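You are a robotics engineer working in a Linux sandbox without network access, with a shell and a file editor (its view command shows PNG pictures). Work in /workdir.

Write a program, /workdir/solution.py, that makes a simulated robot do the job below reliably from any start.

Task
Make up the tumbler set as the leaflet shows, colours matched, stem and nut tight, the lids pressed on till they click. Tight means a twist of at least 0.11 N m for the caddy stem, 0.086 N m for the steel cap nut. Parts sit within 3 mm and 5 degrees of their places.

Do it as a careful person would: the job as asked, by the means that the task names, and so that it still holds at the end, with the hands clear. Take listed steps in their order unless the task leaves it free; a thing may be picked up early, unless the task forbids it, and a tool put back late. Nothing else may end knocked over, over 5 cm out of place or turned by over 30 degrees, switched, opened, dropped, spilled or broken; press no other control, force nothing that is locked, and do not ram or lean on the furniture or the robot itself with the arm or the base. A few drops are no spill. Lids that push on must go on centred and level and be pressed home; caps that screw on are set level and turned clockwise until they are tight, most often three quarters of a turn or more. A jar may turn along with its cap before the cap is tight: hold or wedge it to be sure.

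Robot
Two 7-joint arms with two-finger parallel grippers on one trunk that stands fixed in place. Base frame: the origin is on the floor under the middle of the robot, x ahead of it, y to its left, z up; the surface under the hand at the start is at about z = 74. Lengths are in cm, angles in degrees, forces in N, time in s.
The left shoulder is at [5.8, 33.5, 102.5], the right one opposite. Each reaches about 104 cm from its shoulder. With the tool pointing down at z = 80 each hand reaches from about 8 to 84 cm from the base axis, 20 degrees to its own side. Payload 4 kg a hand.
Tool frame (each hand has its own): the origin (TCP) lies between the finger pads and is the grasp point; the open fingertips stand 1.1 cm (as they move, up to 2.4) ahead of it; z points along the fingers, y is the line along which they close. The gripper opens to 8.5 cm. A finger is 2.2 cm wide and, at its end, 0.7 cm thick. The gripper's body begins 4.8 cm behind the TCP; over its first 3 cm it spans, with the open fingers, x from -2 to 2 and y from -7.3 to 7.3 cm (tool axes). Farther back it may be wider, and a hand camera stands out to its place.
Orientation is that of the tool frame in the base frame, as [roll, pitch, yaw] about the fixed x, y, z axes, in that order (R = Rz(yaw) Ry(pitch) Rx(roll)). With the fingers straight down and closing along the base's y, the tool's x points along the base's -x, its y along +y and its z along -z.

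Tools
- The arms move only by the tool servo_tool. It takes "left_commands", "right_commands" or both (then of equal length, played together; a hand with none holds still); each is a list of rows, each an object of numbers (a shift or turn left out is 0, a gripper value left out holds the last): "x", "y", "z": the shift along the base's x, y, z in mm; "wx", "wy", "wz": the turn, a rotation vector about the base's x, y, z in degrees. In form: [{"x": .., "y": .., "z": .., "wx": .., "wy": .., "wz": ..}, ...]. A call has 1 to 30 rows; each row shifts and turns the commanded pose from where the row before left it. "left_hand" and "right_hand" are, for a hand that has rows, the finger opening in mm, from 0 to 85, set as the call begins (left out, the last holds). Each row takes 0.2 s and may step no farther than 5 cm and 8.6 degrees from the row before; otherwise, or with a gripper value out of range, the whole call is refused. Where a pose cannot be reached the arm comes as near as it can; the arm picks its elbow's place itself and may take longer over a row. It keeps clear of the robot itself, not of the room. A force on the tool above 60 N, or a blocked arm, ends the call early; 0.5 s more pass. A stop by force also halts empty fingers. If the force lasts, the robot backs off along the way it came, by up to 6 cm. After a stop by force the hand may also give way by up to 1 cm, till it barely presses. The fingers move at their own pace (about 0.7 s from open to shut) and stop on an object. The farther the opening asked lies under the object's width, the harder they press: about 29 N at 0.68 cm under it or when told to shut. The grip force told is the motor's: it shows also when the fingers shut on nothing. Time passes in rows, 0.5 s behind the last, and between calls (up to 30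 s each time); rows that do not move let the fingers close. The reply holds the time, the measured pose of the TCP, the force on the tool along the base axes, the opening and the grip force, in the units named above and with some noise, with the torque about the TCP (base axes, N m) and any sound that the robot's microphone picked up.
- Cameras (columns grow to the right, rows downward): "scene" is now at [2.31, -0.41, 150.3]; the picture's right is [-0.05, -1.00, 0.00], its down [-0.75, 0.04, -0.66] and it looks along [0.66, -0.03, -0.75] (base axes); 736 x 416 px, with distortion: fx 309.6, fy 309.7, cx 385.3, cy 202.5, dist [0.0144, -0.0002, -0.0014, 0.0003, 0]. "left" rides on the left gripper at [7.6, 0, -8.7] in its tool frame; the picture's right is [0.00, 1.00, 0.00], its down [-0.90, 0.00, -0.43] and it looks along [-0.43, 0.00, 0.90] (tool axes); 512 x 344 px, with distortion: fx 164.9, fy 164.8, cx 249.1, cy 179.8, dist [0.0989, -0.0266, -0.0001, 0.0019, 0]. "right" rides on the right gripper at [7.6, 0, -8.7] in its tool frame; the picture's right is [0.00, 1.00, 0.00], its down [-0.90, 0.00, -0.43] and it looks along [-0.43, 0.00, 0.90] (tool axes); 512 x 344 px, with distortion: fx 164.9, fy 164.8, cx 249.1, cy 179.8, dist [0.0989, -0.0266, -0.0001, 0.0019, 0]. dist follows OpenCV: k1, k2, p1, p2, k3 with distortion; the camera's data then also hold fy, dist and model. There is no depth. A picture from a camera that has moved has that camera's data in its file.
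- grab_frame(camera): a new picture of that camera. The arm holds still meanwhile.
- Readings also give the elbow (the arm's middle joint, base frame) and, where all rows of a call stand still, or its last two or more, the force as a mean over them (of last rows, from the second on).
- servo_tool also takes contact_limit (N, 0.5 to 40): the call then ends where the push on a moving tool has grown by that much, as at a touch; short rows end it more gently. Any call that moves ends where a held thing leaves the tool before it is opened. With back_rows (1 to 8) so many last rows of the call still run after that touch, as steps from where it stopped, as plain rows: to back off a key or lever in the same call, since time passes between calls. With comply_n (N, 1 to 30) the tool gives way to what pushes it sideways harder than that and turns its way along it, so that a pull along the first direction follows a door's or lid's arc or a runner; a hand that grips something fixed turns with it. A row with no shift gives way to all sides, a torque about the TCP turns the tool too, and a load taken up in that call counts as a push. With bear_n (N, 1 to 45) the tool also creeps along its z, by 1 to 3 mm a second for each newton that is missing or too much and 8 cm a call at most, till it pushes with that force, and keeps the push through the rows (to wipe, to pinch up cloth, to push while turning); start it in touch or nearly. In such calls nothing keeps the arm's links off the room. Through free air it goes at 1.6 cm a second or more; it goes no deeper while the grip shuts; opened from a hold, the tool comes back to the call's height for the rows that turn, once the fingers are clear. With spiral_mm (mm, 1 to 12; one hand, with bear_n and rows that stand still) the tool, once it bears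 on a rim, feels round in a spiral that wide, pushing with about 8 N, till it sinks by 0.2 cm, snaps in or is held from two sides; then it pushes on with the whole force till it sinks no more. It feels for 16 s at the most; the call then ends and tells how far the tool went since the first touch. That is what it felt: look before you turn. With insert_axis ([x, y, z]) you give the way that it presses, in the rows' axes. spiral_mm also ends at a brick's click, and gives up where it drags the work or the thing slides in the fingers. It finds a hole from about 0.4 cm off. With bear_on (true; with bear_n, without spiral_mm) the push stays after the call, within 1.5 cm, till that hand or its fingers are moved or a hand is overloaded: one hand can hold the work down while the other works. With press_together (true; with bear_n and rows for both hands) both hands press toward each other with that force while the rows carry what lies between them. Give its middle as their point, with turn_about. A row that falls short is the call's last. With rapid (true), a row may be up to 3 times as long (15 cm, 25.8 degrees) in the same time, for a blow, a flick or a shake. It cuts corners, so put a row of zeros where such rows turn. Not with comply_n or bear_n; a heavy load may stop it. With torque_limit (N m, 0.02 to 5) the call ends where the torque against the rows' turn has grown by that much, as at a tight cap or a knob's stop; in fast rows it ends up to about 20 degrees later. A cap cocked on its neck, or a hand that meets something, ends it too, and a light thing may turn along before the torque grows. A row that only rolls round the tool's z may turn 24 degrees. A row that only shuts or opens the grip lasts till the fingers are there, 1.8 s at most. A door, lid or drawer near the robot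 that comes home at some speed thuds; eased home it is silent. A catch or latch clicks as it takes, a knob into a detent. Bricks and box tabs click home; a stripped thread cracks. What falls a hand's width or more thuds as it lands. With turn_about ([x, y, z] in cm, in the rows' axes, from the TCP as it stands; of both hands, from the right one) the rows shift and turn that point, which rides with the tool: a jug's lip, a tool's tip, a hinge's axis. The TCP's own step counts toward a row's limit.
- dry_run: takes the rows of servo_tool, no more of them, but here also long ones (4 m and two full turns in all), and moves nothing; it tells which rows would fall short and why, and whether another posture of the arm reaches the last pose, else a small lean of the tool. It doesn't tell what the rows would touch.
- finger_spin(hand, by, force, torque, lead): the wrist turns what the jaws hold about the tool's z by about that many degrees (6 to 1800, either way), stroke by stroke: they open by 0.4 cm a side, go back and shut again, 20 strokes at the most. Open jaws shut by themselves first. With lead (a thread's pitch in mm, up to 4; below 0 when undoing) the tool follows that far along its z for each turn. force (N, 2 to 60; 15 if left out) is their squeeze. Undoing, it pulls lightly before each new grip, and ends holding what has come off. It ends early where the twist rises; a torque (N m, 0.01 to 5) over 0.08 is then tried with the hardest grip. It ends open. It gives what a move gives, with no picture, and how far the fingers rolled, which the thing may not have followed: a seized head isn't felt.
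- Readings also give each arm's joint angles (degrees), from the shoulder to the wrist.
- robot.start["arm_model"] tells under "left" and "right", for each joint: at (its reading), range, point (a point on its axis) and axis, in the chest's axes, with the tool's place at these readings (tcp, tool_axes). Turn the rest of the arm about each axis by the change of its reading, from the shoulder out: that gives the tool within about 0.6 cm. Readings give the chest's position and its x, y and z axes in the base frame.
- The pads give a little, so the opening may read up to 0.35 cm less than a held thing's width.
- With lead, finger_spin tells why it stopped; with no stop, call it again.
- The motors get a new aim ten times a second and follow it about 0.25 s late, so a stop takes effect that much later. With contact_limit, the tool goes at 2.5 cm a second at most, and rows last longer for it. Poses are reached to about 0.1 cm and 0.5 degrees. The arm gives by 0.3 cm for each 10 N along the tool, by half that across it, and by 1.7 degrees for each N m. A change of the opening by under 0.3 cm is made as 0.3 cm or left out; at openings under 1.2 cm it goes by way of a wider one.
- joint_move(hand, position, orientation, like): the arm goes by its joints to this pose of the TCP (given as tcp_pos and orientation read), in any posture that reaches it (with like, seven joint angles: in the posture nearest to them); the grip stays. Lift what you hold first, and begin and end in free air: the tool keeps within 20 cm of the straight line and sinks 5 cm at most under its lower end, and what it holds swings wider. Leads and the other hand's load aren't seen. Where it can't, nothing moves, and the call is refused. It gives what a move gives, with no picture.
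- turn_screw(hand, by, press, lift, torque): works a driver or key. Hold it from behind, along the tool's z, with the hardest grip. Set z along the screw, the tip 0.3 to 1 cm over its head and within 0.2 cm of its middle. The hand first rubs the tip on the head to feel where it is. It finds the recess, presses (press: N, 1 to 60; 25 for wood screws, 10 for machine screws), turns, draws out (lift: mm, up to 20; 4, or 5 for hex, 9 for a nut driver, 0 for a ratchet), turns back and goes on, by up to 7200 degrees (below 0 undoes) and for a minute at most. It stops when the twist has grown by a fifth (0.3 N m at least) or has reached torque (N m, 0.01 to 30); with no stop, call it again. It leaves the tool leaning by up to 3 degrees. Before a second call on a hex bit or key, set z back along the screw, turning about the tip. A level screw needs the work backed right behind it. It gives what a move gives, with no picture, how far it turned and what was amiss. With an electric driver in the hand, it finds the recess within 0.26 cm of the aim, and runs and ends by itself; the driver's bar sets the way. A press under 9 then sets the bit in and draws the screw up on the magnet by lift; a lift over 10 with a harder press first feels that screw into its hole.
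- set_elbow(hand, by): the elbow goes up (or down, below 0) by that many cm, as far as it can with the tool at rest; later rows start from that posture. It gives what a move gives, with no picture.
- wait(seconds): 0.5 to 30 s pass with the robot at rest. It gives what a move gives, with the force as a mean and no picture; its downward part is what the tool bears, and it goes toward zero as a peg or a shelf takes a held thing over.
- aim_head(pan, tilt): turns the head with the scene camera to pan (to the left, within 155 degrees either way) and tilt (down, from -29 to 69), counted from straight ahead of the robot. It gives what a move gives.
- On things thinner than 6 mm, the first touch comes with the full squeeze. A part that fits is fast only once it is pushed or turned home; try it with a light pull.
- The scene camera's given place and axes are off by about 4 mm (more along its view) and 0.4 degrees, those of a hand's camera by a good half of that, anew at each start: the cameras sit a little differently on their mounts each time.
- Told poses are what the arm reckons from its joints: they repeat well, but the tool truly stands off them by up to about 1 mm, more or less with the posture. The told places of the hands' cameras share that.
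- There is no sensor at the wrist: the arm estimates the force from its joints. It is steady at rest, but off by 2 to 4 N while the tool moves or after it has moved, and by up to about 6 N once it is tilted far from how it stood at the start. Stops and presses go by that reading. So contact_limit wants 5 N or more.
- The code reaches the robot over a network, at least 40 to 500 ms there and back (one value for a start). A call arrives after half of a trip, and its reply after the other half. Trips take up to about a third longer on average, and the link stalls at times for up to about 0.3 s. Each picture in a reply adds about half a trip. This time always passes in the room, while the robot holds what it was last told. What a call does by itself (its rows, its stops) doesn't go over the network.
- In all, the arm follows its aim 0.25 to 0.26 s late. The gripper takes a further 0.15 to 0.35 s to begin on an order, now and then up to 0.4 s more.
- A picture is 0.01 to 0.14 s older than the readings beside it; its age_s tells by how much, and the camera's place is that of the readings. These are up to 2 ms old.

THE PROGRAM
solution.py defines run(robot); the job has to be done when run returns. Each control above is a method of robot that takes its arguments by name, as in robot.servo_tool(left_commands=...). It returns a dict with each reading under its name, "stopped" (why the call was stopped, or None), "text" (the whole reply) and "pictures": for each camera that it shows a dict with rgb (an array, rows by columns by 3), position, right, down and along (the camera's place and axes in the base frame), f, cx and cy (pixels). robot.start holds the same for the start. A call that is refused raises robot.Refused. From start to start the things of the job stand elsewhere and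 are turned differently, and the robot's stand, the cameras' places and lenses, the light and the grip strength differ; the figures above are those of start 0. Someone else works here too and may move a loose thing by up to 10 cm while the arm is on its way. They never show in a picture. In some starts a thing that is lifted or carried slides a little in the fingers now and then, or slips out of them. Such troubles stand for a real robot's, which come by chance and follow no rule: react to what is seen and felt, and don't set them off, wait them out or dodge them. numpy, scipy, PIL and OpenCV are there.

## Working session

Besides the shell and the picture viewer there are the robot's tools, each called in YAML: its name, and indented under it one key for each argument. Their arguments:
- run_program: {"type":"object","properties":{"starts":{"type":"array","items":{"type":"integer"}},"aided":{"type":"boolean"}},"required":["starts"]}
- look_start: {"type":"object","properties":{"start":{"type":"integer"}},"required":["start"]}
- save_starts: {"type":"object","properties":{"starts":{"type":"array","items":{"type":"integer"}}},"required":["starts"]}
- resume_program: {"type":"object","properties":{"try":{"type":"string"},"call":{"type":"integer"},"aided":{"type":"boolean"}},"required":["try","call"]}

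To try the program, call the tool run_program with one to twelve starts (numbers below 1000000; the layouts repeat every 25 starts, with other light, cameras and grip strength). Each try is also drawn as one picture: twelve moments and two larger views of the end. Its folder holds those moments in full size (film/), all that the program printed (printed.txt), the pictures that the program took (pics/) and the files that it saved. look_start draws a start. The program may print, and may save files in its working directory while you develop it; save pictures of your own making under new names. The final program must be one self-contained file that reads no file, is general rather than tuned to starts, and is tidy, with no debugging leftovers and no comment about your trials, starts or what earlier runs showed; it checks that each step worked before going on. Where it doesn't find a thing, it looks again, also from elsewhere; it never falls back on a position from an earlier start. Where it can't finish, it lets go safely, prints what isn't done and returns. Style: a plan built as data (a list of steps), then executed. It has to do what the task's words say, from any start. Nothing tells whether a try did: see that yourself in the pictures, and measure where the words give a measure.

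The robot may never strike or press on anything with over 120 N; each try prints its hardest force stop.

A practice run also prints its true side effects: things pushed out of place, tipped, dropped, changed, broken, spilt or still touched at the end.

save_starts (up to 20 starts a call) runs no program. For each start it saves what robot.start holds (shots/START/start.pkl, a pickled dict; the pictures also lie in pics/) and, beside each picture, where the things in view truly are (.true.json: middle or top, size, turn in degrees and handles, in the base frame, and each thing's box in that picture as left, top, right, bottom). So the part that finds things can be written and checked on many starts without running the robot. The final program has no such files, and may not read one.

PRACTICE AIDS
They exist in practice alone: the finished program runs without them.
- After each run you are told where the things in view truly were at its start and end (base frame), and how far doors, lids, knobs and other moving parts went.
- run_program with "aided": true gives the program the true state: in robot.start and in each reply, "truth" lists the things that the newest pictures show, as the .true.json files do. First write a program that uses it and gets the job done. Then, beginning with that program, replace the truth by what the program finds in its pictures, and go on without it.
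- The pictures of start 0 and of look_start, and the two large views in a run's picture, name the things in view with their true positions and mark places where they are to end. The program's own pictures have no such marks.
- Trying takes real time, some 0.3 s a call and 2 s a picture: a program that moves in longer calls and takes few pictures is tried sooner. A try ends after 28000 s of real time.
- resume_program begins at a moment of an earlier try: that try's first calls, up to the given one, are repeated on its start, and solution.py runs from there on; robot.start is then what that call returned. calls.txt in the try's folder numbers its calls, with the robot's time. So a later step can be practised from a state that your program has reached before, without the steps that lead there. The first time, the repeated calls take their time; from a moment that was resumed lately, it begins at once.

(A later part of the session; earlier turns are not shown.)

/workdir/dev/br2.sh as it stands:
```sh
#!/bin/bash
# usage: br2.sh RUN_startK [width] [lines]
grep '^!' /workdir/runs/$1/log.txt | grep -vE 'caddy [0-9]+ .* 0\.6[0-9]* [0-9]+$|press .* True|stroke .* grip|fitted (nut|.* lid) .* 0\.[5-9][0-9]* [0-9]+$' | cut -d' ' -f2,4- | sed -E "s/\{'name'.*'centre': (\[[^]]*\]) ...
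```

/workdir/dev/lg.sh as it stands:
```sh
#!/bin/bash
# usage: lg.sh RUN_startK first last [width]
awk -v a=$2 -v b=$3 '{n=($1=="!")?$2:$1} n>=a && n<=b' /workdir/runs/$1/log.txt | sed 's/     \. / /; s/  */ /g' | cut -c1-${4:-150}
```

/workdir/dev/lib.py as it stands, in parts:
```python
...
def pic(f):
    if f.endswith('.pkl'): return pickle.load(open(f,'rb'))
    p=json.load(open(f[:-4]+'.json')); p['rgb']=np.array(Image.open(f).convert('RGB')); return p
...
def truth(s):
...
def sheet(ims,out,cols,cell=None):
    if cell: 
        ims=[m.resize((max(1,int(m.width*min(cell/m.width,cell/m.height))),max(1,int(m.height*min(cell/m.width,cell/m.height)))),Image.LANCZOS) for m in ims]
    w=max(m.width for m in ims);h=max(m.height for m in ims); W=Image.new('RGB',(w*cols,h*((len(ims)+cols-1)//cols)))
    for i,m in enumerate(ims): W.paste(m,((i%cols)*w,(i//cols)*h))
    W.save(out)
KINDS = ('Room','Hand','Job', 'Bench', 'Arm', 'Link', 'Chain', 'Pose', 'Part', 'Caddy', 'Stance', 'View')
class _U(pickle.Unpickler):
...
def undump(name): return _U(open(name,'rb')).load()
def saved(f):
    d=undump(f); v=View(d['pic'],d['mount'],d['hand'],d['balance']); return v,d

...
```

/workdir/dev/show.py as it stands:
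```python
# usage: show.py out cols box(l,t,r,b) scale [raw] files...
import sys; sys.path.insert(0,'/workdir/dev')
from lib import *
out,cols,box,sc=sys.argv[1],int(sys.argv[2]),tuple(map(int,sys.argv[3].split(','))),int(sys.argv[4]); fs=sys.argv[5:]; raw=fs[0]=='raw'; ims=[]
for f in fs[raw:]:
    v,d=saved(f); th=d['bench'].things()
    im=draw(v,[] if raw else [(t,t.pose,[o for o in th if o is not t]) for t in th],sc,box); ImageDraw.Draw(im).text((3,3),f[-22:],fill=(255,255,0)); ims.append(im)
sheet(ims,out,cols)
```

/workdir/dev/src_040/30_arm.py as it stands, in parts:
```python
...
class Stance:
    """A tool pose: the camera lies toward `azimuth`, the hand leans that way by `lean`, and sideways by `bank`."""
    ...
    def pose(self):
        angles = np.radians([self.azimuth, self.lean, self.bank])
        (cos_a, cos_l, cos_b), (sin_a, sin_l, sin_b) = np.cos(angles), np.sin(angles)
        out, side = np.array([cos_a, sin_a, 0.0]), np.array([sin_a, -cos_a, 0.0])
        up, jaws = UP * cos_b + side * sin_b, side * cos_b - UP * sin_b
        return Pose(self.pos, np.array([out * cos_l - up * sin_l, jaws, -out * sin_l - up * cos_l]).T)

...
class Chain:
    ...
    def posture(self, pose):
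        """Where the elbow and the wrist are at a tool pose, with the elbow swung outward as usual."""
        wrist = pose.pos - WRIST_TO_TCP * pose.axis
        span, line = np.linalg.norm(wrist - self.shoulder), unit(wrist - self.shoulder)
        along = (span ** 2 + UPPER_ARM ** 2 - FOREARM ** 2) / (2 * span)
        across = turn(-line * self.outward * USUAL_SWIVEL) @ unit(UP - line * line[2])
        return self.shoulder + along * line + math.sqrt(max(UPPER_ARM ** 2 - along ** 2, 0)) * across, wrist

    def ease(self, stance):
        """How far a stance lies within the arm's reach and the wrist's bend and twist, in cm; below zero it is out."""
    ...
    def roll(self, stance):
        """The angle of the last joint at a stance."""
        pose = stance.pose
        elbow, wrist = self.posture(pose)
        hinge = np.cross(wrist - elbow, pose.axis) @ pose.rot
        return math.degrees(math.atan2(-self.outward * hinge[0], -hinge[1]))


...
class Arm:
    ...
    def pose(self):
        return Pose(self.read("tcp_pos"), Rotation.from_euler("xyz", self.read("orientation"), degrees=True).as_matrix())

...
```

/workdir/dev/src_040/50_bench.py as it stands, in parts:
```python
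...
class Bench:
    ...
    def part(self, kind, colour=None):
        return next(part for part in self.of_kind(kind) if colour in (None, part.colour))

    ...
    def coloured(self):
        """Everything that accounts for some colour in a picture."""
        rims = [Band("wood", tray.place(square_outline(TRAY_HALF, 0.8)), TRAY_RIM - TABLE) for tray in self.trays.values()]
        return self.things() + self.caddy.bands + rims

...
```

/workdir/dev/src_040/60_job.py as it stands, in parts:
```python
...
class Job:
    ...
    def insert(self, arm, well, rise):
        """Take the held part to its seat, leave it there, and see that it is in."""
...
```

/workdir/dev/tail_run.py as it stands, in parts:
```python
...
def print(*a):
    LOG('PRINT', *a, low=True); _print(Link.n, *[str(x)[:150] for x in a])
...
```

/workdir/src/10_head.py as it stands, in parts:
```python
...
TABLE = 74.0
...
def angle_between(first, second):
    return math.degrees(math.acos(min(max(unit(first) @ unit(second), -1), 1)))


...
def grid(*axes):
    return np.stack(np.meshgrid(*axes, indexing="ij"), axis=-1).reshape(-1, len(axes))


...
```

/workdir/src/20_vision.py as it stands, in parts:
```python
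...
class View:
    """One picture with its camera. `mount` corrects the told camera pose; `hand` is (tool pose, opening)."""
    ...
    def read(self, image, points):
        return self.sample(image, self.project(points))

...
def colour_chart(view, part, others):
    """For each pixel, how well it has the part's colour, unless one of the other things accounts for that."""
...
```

```bash
cd /workdir; export OMP_NUM_THREADS=1; ls runs/040_start11/v*.pkl | sed 's/.*v//; s/.pkl//' | awk '$1>380 && $1<560' | tr '\n' ' '; bash dev/lg.sh 040_start11 438 482 170 | grep -v "any "; bash dev/lg.sh 040_start23 436 446 260 | grep -v "any "
```

```text
386 393 397 404 408 414 422 427 431 434 438 443 450 455 464 470 474 481 488 493 498 504 510 515 525 534 540 544 549 555 ! 438 752 ends -0.13 4
! 438 752 truth [55.1, 9.5, 77.7] 67
! 438 752 truth [64.6, -16.6, 75.4] 0
 439 757 servo r {'right_hand': 85.0} [41.97, -51.89, 103.93] F [-0.4, -1.6, 0.4] w 8.52 0.1 
 440 761 servo l [41.98, 51.97, 103.99] F [-0.1, -2.8, 0.5] w 8.49 0.0 
 440 761 route right [[42, -52, 104, 135, 0, 0], [49, 5, 97, 99, 3, 0], [52, 7, 93, 95, 2, 0], [55, 9, 83, 88, 3, 0]]
 441 767 servo r [55.04, 9.36, 82.63] F [-0.1, -0.8, -0.9] w 8.52 0.0 
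 442 769 servo r [55.05, 9.33, 82.67] F [0.0, -0.9, -0.8] w 8.52 0.1 
 443 769 sight orange tumbler [ 0.04 -0.02 0.02] 66.8 0.76
 444 770 servo r {'right_hand': 52.0} [55.04, 9.33, 82.67] F [0.2, -1.0, -0.1] w 5.19 0.2 
 445 772 servo r {'contact_limit': 10} [55.11, 9.31, 79.2] F [0.6, -0.4, 0.8] w 5.19 0.2 
 446 774 servo r [55.1, 9.33, 78.72] F [0.5, -0.5, 0.5] w 5.19 0.1 
 447 775 servo r [55.1, 9.32, 78.74] F [-0.5, -0.5, 0.4] w 5.19 0.1 
 448 776 servo r [55.16, 9.43, 78.64] F [-0.7, -0.5, 0.1] w 5.19 0.0 
 449 778 servo r {'right_hand': 0.0} [55.16, 9.44, 78.66] F [-0.4, -0.5, 0.1] w 4.11 35.5 
! 449 778 grip orange tumbler right [55.14 9.38 78.7 87.72 3.21 0.01] 4.11 35.5
 450 778 load orange tumbler 0.63 49 [ 0.11 -0.05 -0.01] 66.16
 450 778 far 0.78 46 [0.38 0.01 0.26] 67.16
 451 780 servo r [55.15, 9.39, 82.8] F [-0.5, -1.4, -2.1] w 4.11 35.2 
 451 780 route right [[55, 9, 83, 88, 3, 0], [55, 7, 97, 90, 3, 0], [52, -1, 105, 72, 8, 0], [55, -21, 85, -61, 29, 0], [58, -21, 82, -60, 59, 0]]
 452 789 servo r [55.18, -21.17, 85.3] F [0.2, -0.8, -0.4] w 4.11 35.6 
 453 791 servo r [58.32, -21.06, 82.02] F [0.9, -0.9, 1.7] w 4.11 35.0 
 454 792 servo r [58.32, -21.06, 82.01] F [0.9, -1.0, 1.8] w 4.11 35.1 
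 455 792 load orange tumbler 0.68 50 [ 0.08 -0.04 -0.13] 10.13
 455 792 far 0.74 50 [ 0.5 0. -0.29] 8.51
! 455 792 put down orange tumbler [ 58. -20.33 74.6 ] -11 [ 58.3 -21.03 80.45 -60. 58.05 0. ]
 456 794 servo r [58.33, -21.05, 81.91] F [0.2, -1.2, 1.0] w 4.11 35.5 
 457 798 servo r {'contact_limit': 5} [58.33, -21.08, 80.4] F [0.7, -1.5, 3.1] w 4.11 35.2 stopped in row 18 (right hand): touch
 458 800 servo r {'right_hand': 60.0} [58.33, -21.08, 80.4] F [0.7, -1.6, 2.7] w 6.03 0.0 
 459 801 servo r [58.31, -21.1, 84.39] F [0.1, -1.4, 0.9] w 6.03 0.0 
 460 803 servo r {'right_hand': 85.0} [58.31, -21.1, 84.38] F [0.1, -1.4, 1.0] w 8.52 0.0 
 460 803 route right [[58, -21, 84, -60, 58, 0], [56, -18, 92, -55, 29, 0], [58, -21, 88, 200, 18, 0]]
 461 810 servo r [57.72, -20.39, 88.48] F [0.2, -1.2, -0.4] w 8.52 0.0 
 462 812 servo r [58.26, -21.21, 87.43] F [1.2, 0.5, 0.2] w 8.52 0.0 
 463 814 servo r [58.27, -21.19, 87.4] F [0.8, 0.1, 0.3] w 8.52 0.1 
 464 814 sight orange tumbler [-0.06 -0.14 -0. ] 0.0 0.88
 465 815 servo r {'right_hand': 60.0} [58.27, -21.19, 87.4] F [0.8, 0.1, 0.3] w 6.03 0.1 
 466 817 servo r {'contact_limit': 10} [58.23, -21.29, 83.89] F [0.3, -0.6, 0.8] w 6.03 0.0 
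 467 818 servo r [58.26, -21.28, 83.39] F [-0.5, -0.3, 0.9] w 6.03 0.0 
 468 820 servo r [58.13, -21.34, 83.52] F [0.6, -0.7, 0.5] w 6.03 0.0 
 469 822 servo r {'right_hand': 0.0} [58.13, -21.34, 83.53] F [0.5, -0.7, 0.5] w 4.2 35.3 
 469 822 grip orange tumbler right [ 58.16 -21.37 83.54 -160. 18. 0. ] 4.2 35.3
 470 822 load orange tumbler 0.71 91 [ 0.13 -0.05 -0. ] 0.03
 471 824 servo r [58.2, -21.38, 87.58] F [0.3, -0.4, -2.6] w 4.2 35.6 
 471 824 route right [[58, -21, 88, -160, 18, 0], [55, -8, 89, -141, 18, 0], [54, -5, 88, -140, 18, 0]]
 472 827 servo r [53.43, -5.16, 88.22] F [-0.7, -0.7, -0.2] w 4.2 35.6 
 473 829 servo r [53.44, -5.17, 88.22] F [-0.8, -0.7, -0.2] w 4.2 34.6 
 474 829 load orange tumbler 0.67 91 [-0.11 -0.05 -0.06] 0.94
 474 829 far 0.72 95 [ 0.02 -0.07 -0.39] 2.79
 474 829 base orange boot 1.0
 474 829 caddy 4 [-0.02 -0.05 -0. ] 3.6 0.92 170
 474 829 fitted orange boot [-0. -0.03 0.02] 0.1 0.75 61
 475 831 servo r [53.45, -5.29, 87.24] F [0.3, 0.7, 0.5] w 4.2 35.4 
 476 832 servo r [53.45, -5.15, 87.14] F [0.4, -0.1, 0.0] w 4.2 35.5 
 477 833 servo r [53.55, -5.26, 87.16] F [1.0, -0.4, 0.2] w 4.2 35.0 
 478 836 servo r {'contact_limit': 6} [53.54, -5.23, 86.0] F [0.9, 0.5, 4.7] w 4.2 35.2 
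 479 837 servo r {'contact_limit': 6} [53.59, -5.24, 85.81] F [1.4, 0.0, 1.5] w 4.2 35.7 stopped in row 2 (right hand): touch
! 479 837 lower orange tumbler 1.23
 480 838 servo r [53.56, -5.28, 88.33] F [0.1, -0.8, -1.0] w 4.2 35.4 
 481 838 load orange tumbler 0.74 92 [-0.09 -0.02 0.01] 0.85
 481 838 far 0.55 108 [-2.13 -0.01 -0.34] 15.85
 481 838 base orange boot 1.0
 481 838 caddy 4 [-0.01 -0.01 -0. ] 3.6 0.82 172
! 481 838 fitted orange boot [-0.04 -0.01 0.01] 0.2 0.54 65
 482 840 servo r [53.37, -5.27, 87.12] F [0.3, -1.1, -0.1] w 4.2 35.2 
 436 778 servo r [55.24, -13.3, 87.69] F [-1.7, -0.2, 0.2] w 3.72 0.1 
 437 779 servo r {'right_hand': 85.0} [55.25, -13.31, 87.69] F [-1.7, -0.1, 0.1] w 8.48 0.0 
 438 779 route right [[55, -13, 88, -165, 15, 0], [57, -14, 92, -266, 0, 0], [58, -12, 88, -300, 0, 0]]
 439 784 servo r [58.49, -12.52, 87.71] F [-2.0, -1.6, 0.8] w 8.48 0.2 
 440 786 servo r [58.49, -12.53, 87.74] F [-2.0, -1.6, 0.8] w 8.48 0.1 
 441 786 route right [[58, -12, 88, 60, 0, 0], [61, -14, 89, 19, 7, 0], [61, -14, 88, -30, 15, 0]]
 442 787 servo r [59.24, -13.06, 88.06] F [-2.6, -1.7, -0.6] w 8.48 0.1 
! 443 788 set_e r {'by': -3.3161056240640505} [59.19, -13.08, 88.05] F [-2.4, -2.4, -1.3] w 8.48 0.1 right hand out of reach, approached as far as the arm can: row 1
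 444 789 servo r [59.93, -13.47, 88.38] F [-2.9, -1.1, -1.4] w 8.48 0.1 
! 445 790 set_e r {'by': -5.193059354988776} [59.91, -13.49, 88.33] F [-2.6, -1.0, -1.5] w 8.48 0.0 right hand out of reach, approached as far as the arm can: row 1
! 446 791 servo r [60.32, -13.94, 88.44] F [-2.2, -1.9, 0.0] w 8.48 0.0 right hand out of reach, approached as far as the arm can: row 2 (row 2: joint 5, 7 at its end (1 is at the shoulder); short by 0.4 cm and 7.0 degrees)
```

```bash
cd /workdir; export OMP_NUM_THREADS=1; sed -i "s/'Stance', 'View')/'Stance', 'View', 'Band')/" dev/lib.py; R=runs/040_start11; python dev/show.py /tmp/a.png 4 130,60,380,290 2 $R/v414.pkl $R/v464.pkl $R/v474.pkl $R/v481.pkl $R/v488.pkl $R/v498.pkl $R/v504.pkl $R/v544.pkl && python -c "
from PIL import Image; m=Image.open('/tmp/a.png'); m.resize((1500,int(1500*m.height/m.width))).save('/tmp/a.png')"; bash dev/lg.sh 040_start11 395 416 150 | grep -E "boot|lower"
```

```text
 397 677 load orange boot 0.71 118 [-0.04 -0.01 0.11] 0.31
 401 684 lower orange boot 0.17
 404 687 fitted orange boot [0.01 0.03 0.09] 0.0 0.8 120
```

View /tmp/a.png

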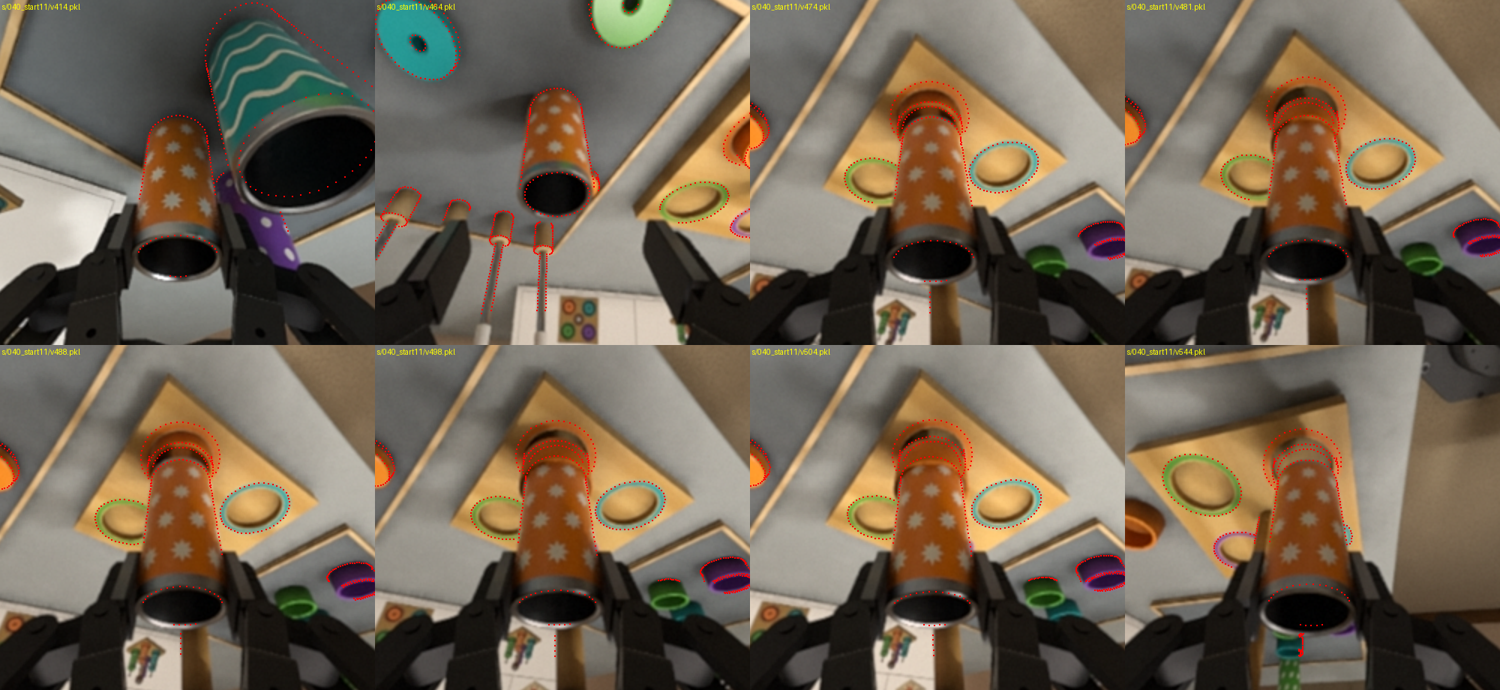

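```bash
cd /workdir; for k in tumbler boot lid straw stem grip nut; do echo -n "$k: "; grep -h -E "lower [a-z]* ?$k" runs/03[4-9]*/log.txt runs/040*/log.txt | awk '{printf "%.1f\n", $NF}' | sort -n | uniq -c | awk '{printf "%s×%s ", $2, $1}'; echo; done; grep -h -B2 -E "lower [a-z]* tumbler" runs/037_start1[0-5]/log.txt | sed 's/  */ /g' | cut -c1-120 | head -24
```

```text
tumbler: -0.4×1 -0.2×1 -0.1×28 -0.0×33 0.0×13 0.1×2 0.2×2 0.4×1 0.5×1 0.6×1 0.7×2 0.8×1 1.0×2 1.1×1 1.2×3 1.3×3 1.4×3 1.6×2 1.7×1 1.8×5 1.9×2 2.0×1 2.1×2 2.2×2 2.4×1 
boot: -0.0×14 0.0×44 0.1×31 0.2×2 0.3×2 0.4×3 0.5×6 0.6×8 0.7×11 0.8×6 0.9×4 
lid: -0.2×1 -0.1×21 -0.0×25 0.0×17 0.1×8 0.2×3 0.4×5 0.5×1 0.6×1 0.7×1 
straw: -0.4×1 -0.3×1 -0.1×37 -0.0×23 0.0×3 8.3×1 9.8×2 9.9×3 10.0×20 10.1×1 
stem: -0.3×1 -0.0×4 0.0×16 0.1×11 0.2×1 0.7×2 
grip: -0.1×10 -0.0×9 0.0×5 0.1×3 1.7×1 2.6×3 2.7×3 2.8×3 
nut: -0.5×1 -0.1×1 -0.0×10 0.0×9 0.1×2 0.2×1 0.3×8 0.4×37 0.5×6 
 569 851 . servo l [62.69, 3.11, 87.16] F [-0.4, -0.8, -1.5] w 4.15 35.6 
 570 854 . servo l {'contact_limit': 6} [62.73, 3.15, 86.29] F [-0.8, -0.5, -0.2] w 4.15 35.4 stopped in row 9 (left han
! 570 854 lower purple tumbler 1.75
--
 573 856 . servo l [62.59, 3.07, 87.14] F [-1.0, -0.8, 0.8] w 4.15 35.3 
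 574 859 . servo l {'contact_limit': 6} [62.7, 3.09, 86.39] F [-0.1, -0.3, -0.8] w 4.15 35.5 stopped in row 8 (left hand
! 574 859 lower purple tumbler 1.85
--
 578 863 . servo l [62.56, 2.89, 87.11] F [-0.7, -0.1, -0.4] w 4.15 35.7 
 579 865 . servo l {'contact_limit': 6} [62.64, 2.94, 86.52] F [-0.2, -0.1, 2.4] w 4.15 35.7 stopped in row 8 (left hand
! 579 865 lower purple tumbler 1.98
--
 583 870 . servo l {'contact_limit': 6} [62.74, 3.16, 85.75] F [-0.2, -0.4, 1.0] w 4.15 36.0 
 584 872 . servo l {'contact_limit': 6} [62.78, 3.17, 84.57] F [0.2, 0.0, 2.8] w 4.15 35.3 stopped in row 4 (left hand):
 584 872 lower purple tumbler 0.03
--
 631 960 . servo r {'contact_limit': 6} [62.4, -5.73, 85.63] F [0.5, -0.2, 0.9] w 4.15 35.8 
 632 961 . servo r {'contact_limit': 6} [62.41, -5.67, 84.47] F [-0.1, -0.2, 5.5] w 4.15 35.7 
 632 961 lower green tumbler -0.05
--
 657 1011 . servo l {'contact_limit': 6} [52.88, -5.4, 85.72] F [-0.6, 0.7, 0.6] w 4.15 35.8 
 658 1012 . servo l {'contact_limit': 6} [52.9, -5.38, 85.61] F [-1.0, 0.5, -0.4] w 4.15 35.0 stopped in row 3 (left han
! 658 1012 lower orange tumbler 1.1
--
```

```bash
cd /workdir; export OMP_NUM_THREADS=1; head -c 600 runs/040_start23/calls.txt; echo; ls runs/040_start23/*.pkl | grep ck | tr '\n' ' '; cat > /tmp/j.py <<'E'
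import sys; sys.path.insert(0,'/workdir/dev')
from lib import *
import glob
job=undump(sorted(glob.glob('/workdir/runs/040_start23/ck_*.pkl'))[-1]); arm=job.arms[1]; ch=arm.chain
print(ch.limits.T, arm.read('joint angles'))
for st in [Stance(np.array([58.5,-12.5,87.7]),60,0),Stance(np.array([61,-14,89.]),19,7),Stance(np.array([61,-14,88.]),-30,15),Stance(np.array([55,-13,88.]),-165,15)]:
    el,wr=ch.posture(st.pose); print(st.values,ch.ease(st),ch.roll(st),el,wr,angle_between(wr-el,st.pose.axis))
E
python /tmp/j.py; bash dev/lg.sh 040_start23 426 436 200
```

```text
1 2.3 s servo_tool
2 3.7 s set_elbow
3 5.2 s set_elbow
4 8.0 s servo_tool
5 8.1 s grab_frame
6 13.9 s servo_tool
7 15.3 s servo_tool
8 15.4 s grab_frame
9 17.3 s servo_tool
10 18.9 s set_elbow
11 20.3 s servo_tool
12 20.4 s grab_frame
13 23.1 s servo_tool
14 24.5 s servo_tool
15 24.6 s grab_frame
16 27.0 s servo_tool
17 28.4 s servo_tool
18 28.6 s grab_frame
19 33.7 s servo_tool
20 35.0 s set_elbow
21 36.5 s servo_tool
22 36.6 s grab_frame
23 38.6 s servo_tool
24 42.1 s servo_tool
25 43.5 s servo_tool
26 43.6 s grab_frame
27 45.4 s servo_tool
28 46.6 s servo_tool
29 48.7 s servo_tool
30 50.9 s
runs/040_start23/ck_00.pkl runs/040_start23/ck_01.pkl runs/040_start23/ck_02.pkl runs/040_start23/ck_03.pkl runs/040_start23/ck_04.pkl runs/040_start23/ck_06.pkl runs/040_start23/ck_10.pkl runs/040_start23/ck_26.pkl [[-175. -126. -175.    2. -175. -117. -175.]
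 [ 175.  126.  175.  145.  175.  117.  175.]] [  16.1   49.5   -5.3   60.6 -175.8  -76.9 -175.1]
[ 58.5 -12.5  87.7  60.    0.    0. ] 13.586042328954072 8.094277899744618 [ 39.81 -36.34 127.07] [ 58.5 -12.5 118.7] 74.55937560168742
[ 61. -14.  89.  19.   7.   0.] 7.913649363431702 -23.213608440086194 [ 41.65 -33.75 124.48] [ 64.57 -12.77 119.77] 87.8143042174118
[ 61. -14.  88. -30.  15.   0.] 6.696192085604224 -64.12759723538271 [ 42.62 -36.02 122.65] [ 67.95 -18.01 117.94] 87.8116518381312
[  55.  -13.   88. -165.   15.    0.] 15.932993214959886 122.00989972296415 [ 35.71 -41.22 131.03] [ 47.25 -15.08 117.94] 56.65121164568627
 426 756 servo l {'left_hand': 60.0} [59.64, -13.5, 90.15] F [-0.8, 1.0, 1.1] w 6.0 0.0 
 427 758 servo l [59.64, -13.5, 90.14] F [-1.1, 0.9, 0.9] w 6.0 0.0 
 427 758 CHECKPOINT 10
 427 758 STEP 10 put the far left tumbler in cpu 50
 428 764 servo l [43.11, 46.18, 102.92] F [-0.9, -0.7, 1.3] w 6.0 0.1 
 429 766 set_e l {'by': 9.783707223330225} [43.16, 46.18, 102.94] F [0.2, 0.8, -0.4] w 6.0 0.1 
 430 767 servo l [41.95, 52.06, 104.0] F [-1.4, 0.9, 1.1] w 6.0 0.0 
 430 767 route right [[42, -52, 104, 135, 0, 0], [63, -13, 100, 165, 12, 0]]
 431 768 set_e r {'by': 3.0377753444769837} [41.98, -51.99, 104.03] F [-2.1, -1.7, -1.0] w 3.72 0.1 
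 432 772 servo r [63.02, -13.46, 99.94] F [-1.6, -1.8, -0.5] w 3.72 0.1 
 433 773 servo r [63.02, -13.49, 99.95] F [-1.6, -1.9, -0.7] w 3.72 0.0 
 434 773 route right [[63, -13, 100, 165, 12, 0], [57, -13, 92, 195, 15, 0], [55, -13, 88, 195, 15, 0]]
 435 776 servo r [55.24, -13.32, 87.68] F [-1.8, -0.2, 0.1] w 3.72 0.0 
 436 778 servo r [55.24, -13.3, 87.69] F [-1.7, -0.2, 0.2] w 3.72 0.1 
```

```bash
cd /workdir; export OMP_NUM_THREADS=1; bash dev/br2.sh 040_start18 150 200 | sed -n '/DROP.*stem/,$p' | head -8; ls runs/040_start18/v*.pkl | sed 's/.*v//; s/.pkl//' | awk '$1>60 && $1<170' | tr '\n' ' '; python -c "
from PIL import Image; import glob
f=sorted(glob.glob('runs/040_start18/film/*'))
print(f)
Image.open(f[-1]).save('/tmp/a.png')"
```

```text
64 DROP stem caddy [51.81 -8.59 89.1 ] 5 3.9
91 study stem [64. -64. 75.25] [59.23 -67.64 74.88] [1. 0. 0.] 0.28 483 3
106 study stem [76. -62.4 75.25] [61.62 -69.2 74.88] [-0.73 -0.68 -0. ] 0.16 457 3
106 PRINT set the stem on its stud: the stem is not to be found
127 study stem [64. -62.8 75.25] [59.66 -63.65 76.5 ] [-1. 0.01 -0.06] 0.31 472 3
138 study stem [67.2 -62.4 75.25] [66.51 -62.68 84.23] [-0. 0. 1.] 0.24 376 3
138 PRINT set the stem on its stud: the stem is not to be found
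151 study stem [63.2 -62.4 75.25] [59.68 -63.72 74.88] [-1. -0.08 0. ] 0.25 472 3
072 076 080 084 087 091 098 102 106 110 114 118 121 124 127 132 135 138 142 145 148 151 155 159 164 167 ['runs/040_start18/film/00_0s.png', 'runs/040_start18/film/01_49s.png', 'runs/040_start18/film/02_99s.png', 'runs/040_start18/film/03_156s.png', 'runs/040_start18/film/04_246s.png', 'runs/040_start18/film/05_387s.png', 'runs/040_start18/film/06_514s.png', 'runs/040_start18/film/07_680s.png', 'runs/040_start18/film/08_845s.png', 'runs/040_start18/film/09_1051s.png', 'runs/040_start18/film/10_1295s.png', 'runs/040_start18/film/11_1572s.png']
```

```bash
cd /workdir; export OMP_NUM_THREADS=1; python - <<'E'
import sys; sys.path.insert(0,'dev')
from lib import *
ims=[Image.open('runs/040_start18/film/04_246s.png').convert('RGB')]
for n in (72,76):
    v,d=saved(f'runs/040_start18/v{n:03d}.pkl'); ims.append(Image.fromarray(v.image.astype(np.uint8)))
v,d=saved('runs/040_start18/v072.pkl'); p=d['bench'].part('stem'); ims.append(Image.fromarray((255*colour_chart(v,p,d['bench'].coloured())).astype(np.uint8)).convert('RGB'))
sheet(ims,'/tmp/a.png',2,cell=620)
E
```

```text
(no output)
```

View /tmp/a.png

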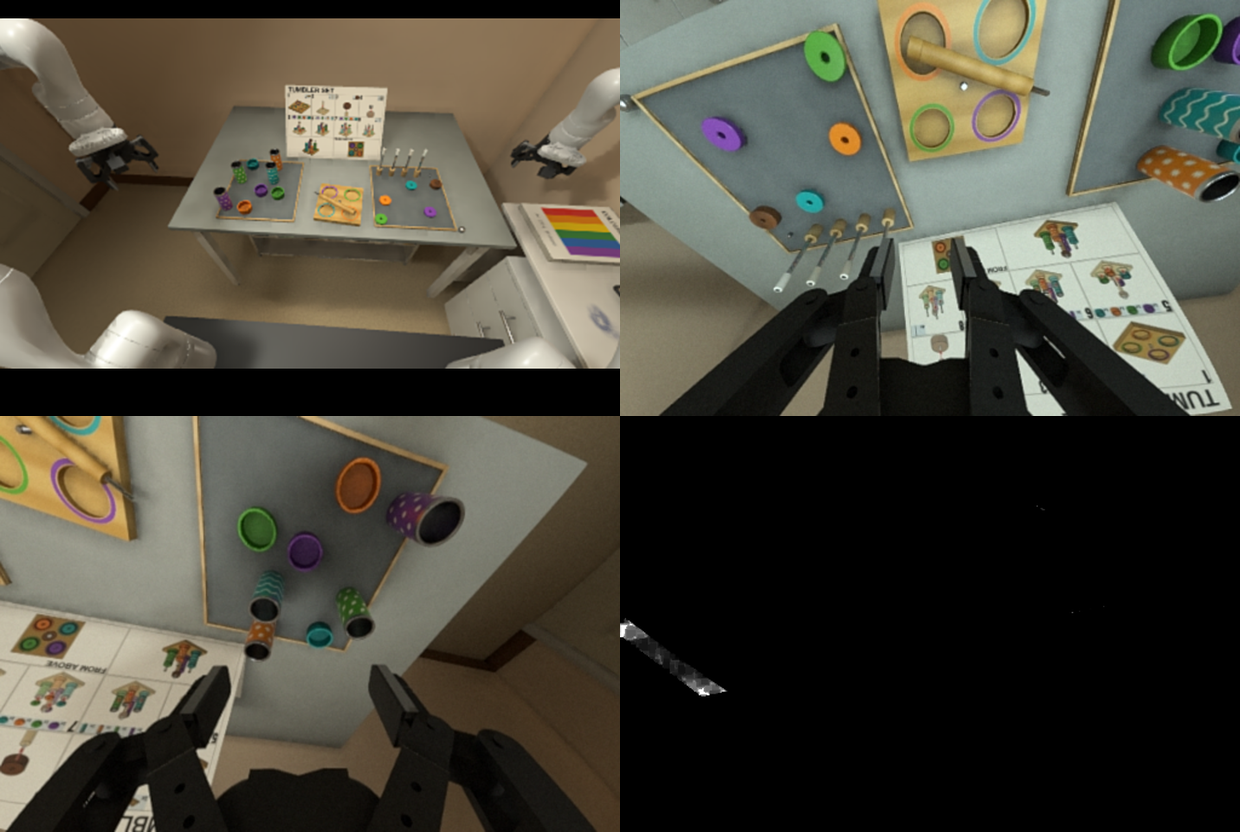

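```bash
cd /workdir; export OMP_NUM_THREADS=1; python - <<'E'
import sys; sys.path.insert(0,'dev')
from lib import *
for s in range(0,25,2):
    v=View(pic(f'shots/{s}/pics/000_scene.png')); ys=np.arange(-90,90,.5)
    out=[]
    for x in (47,88):
        hsv=v.read(v.hsv,grid([x],ys,[TABLE])); g=(hsv[:,1]<0.16)&(abs(hsv[:,2]-1)<0.45)
        g=np.convolve(g,np.ones(5),'same')>=4; out.append((ys[g].min(),ys[g].max()))
    print(s,truth(s)['caddy'][0][1],np.array(out).ravel())
E
```

```text
0 5.0 [-63.5  65.5 -55.   30. ]
2 -5.0 [-74.5  55.5 -65.   55.5]
4 0.0 [-72.  89. -63.  66.]
6 -2.2 [-71.  58. -62.  58.]
8 -6.8 [-75.5  55.  -66.5  54.5]
10 -1.1 [-61.5  58.5 -61.5  58. ]
12 -0.6 [-70.   60.  -60.5  65.5]
14 -10.0 [-81.   48.5 -71.5  48.5]
16 -5.0 [-76.   54.  -66.5  53.5]
18 -1.7 [-70.  59. -61.  62.]
20 -6.6 [-67.5  54.5 -66.   48.5]
22 -10.0 [-80.5  89.  -70.5  50. ]
24 -1.3 [-70.5  89.  -62.   58. ]
```

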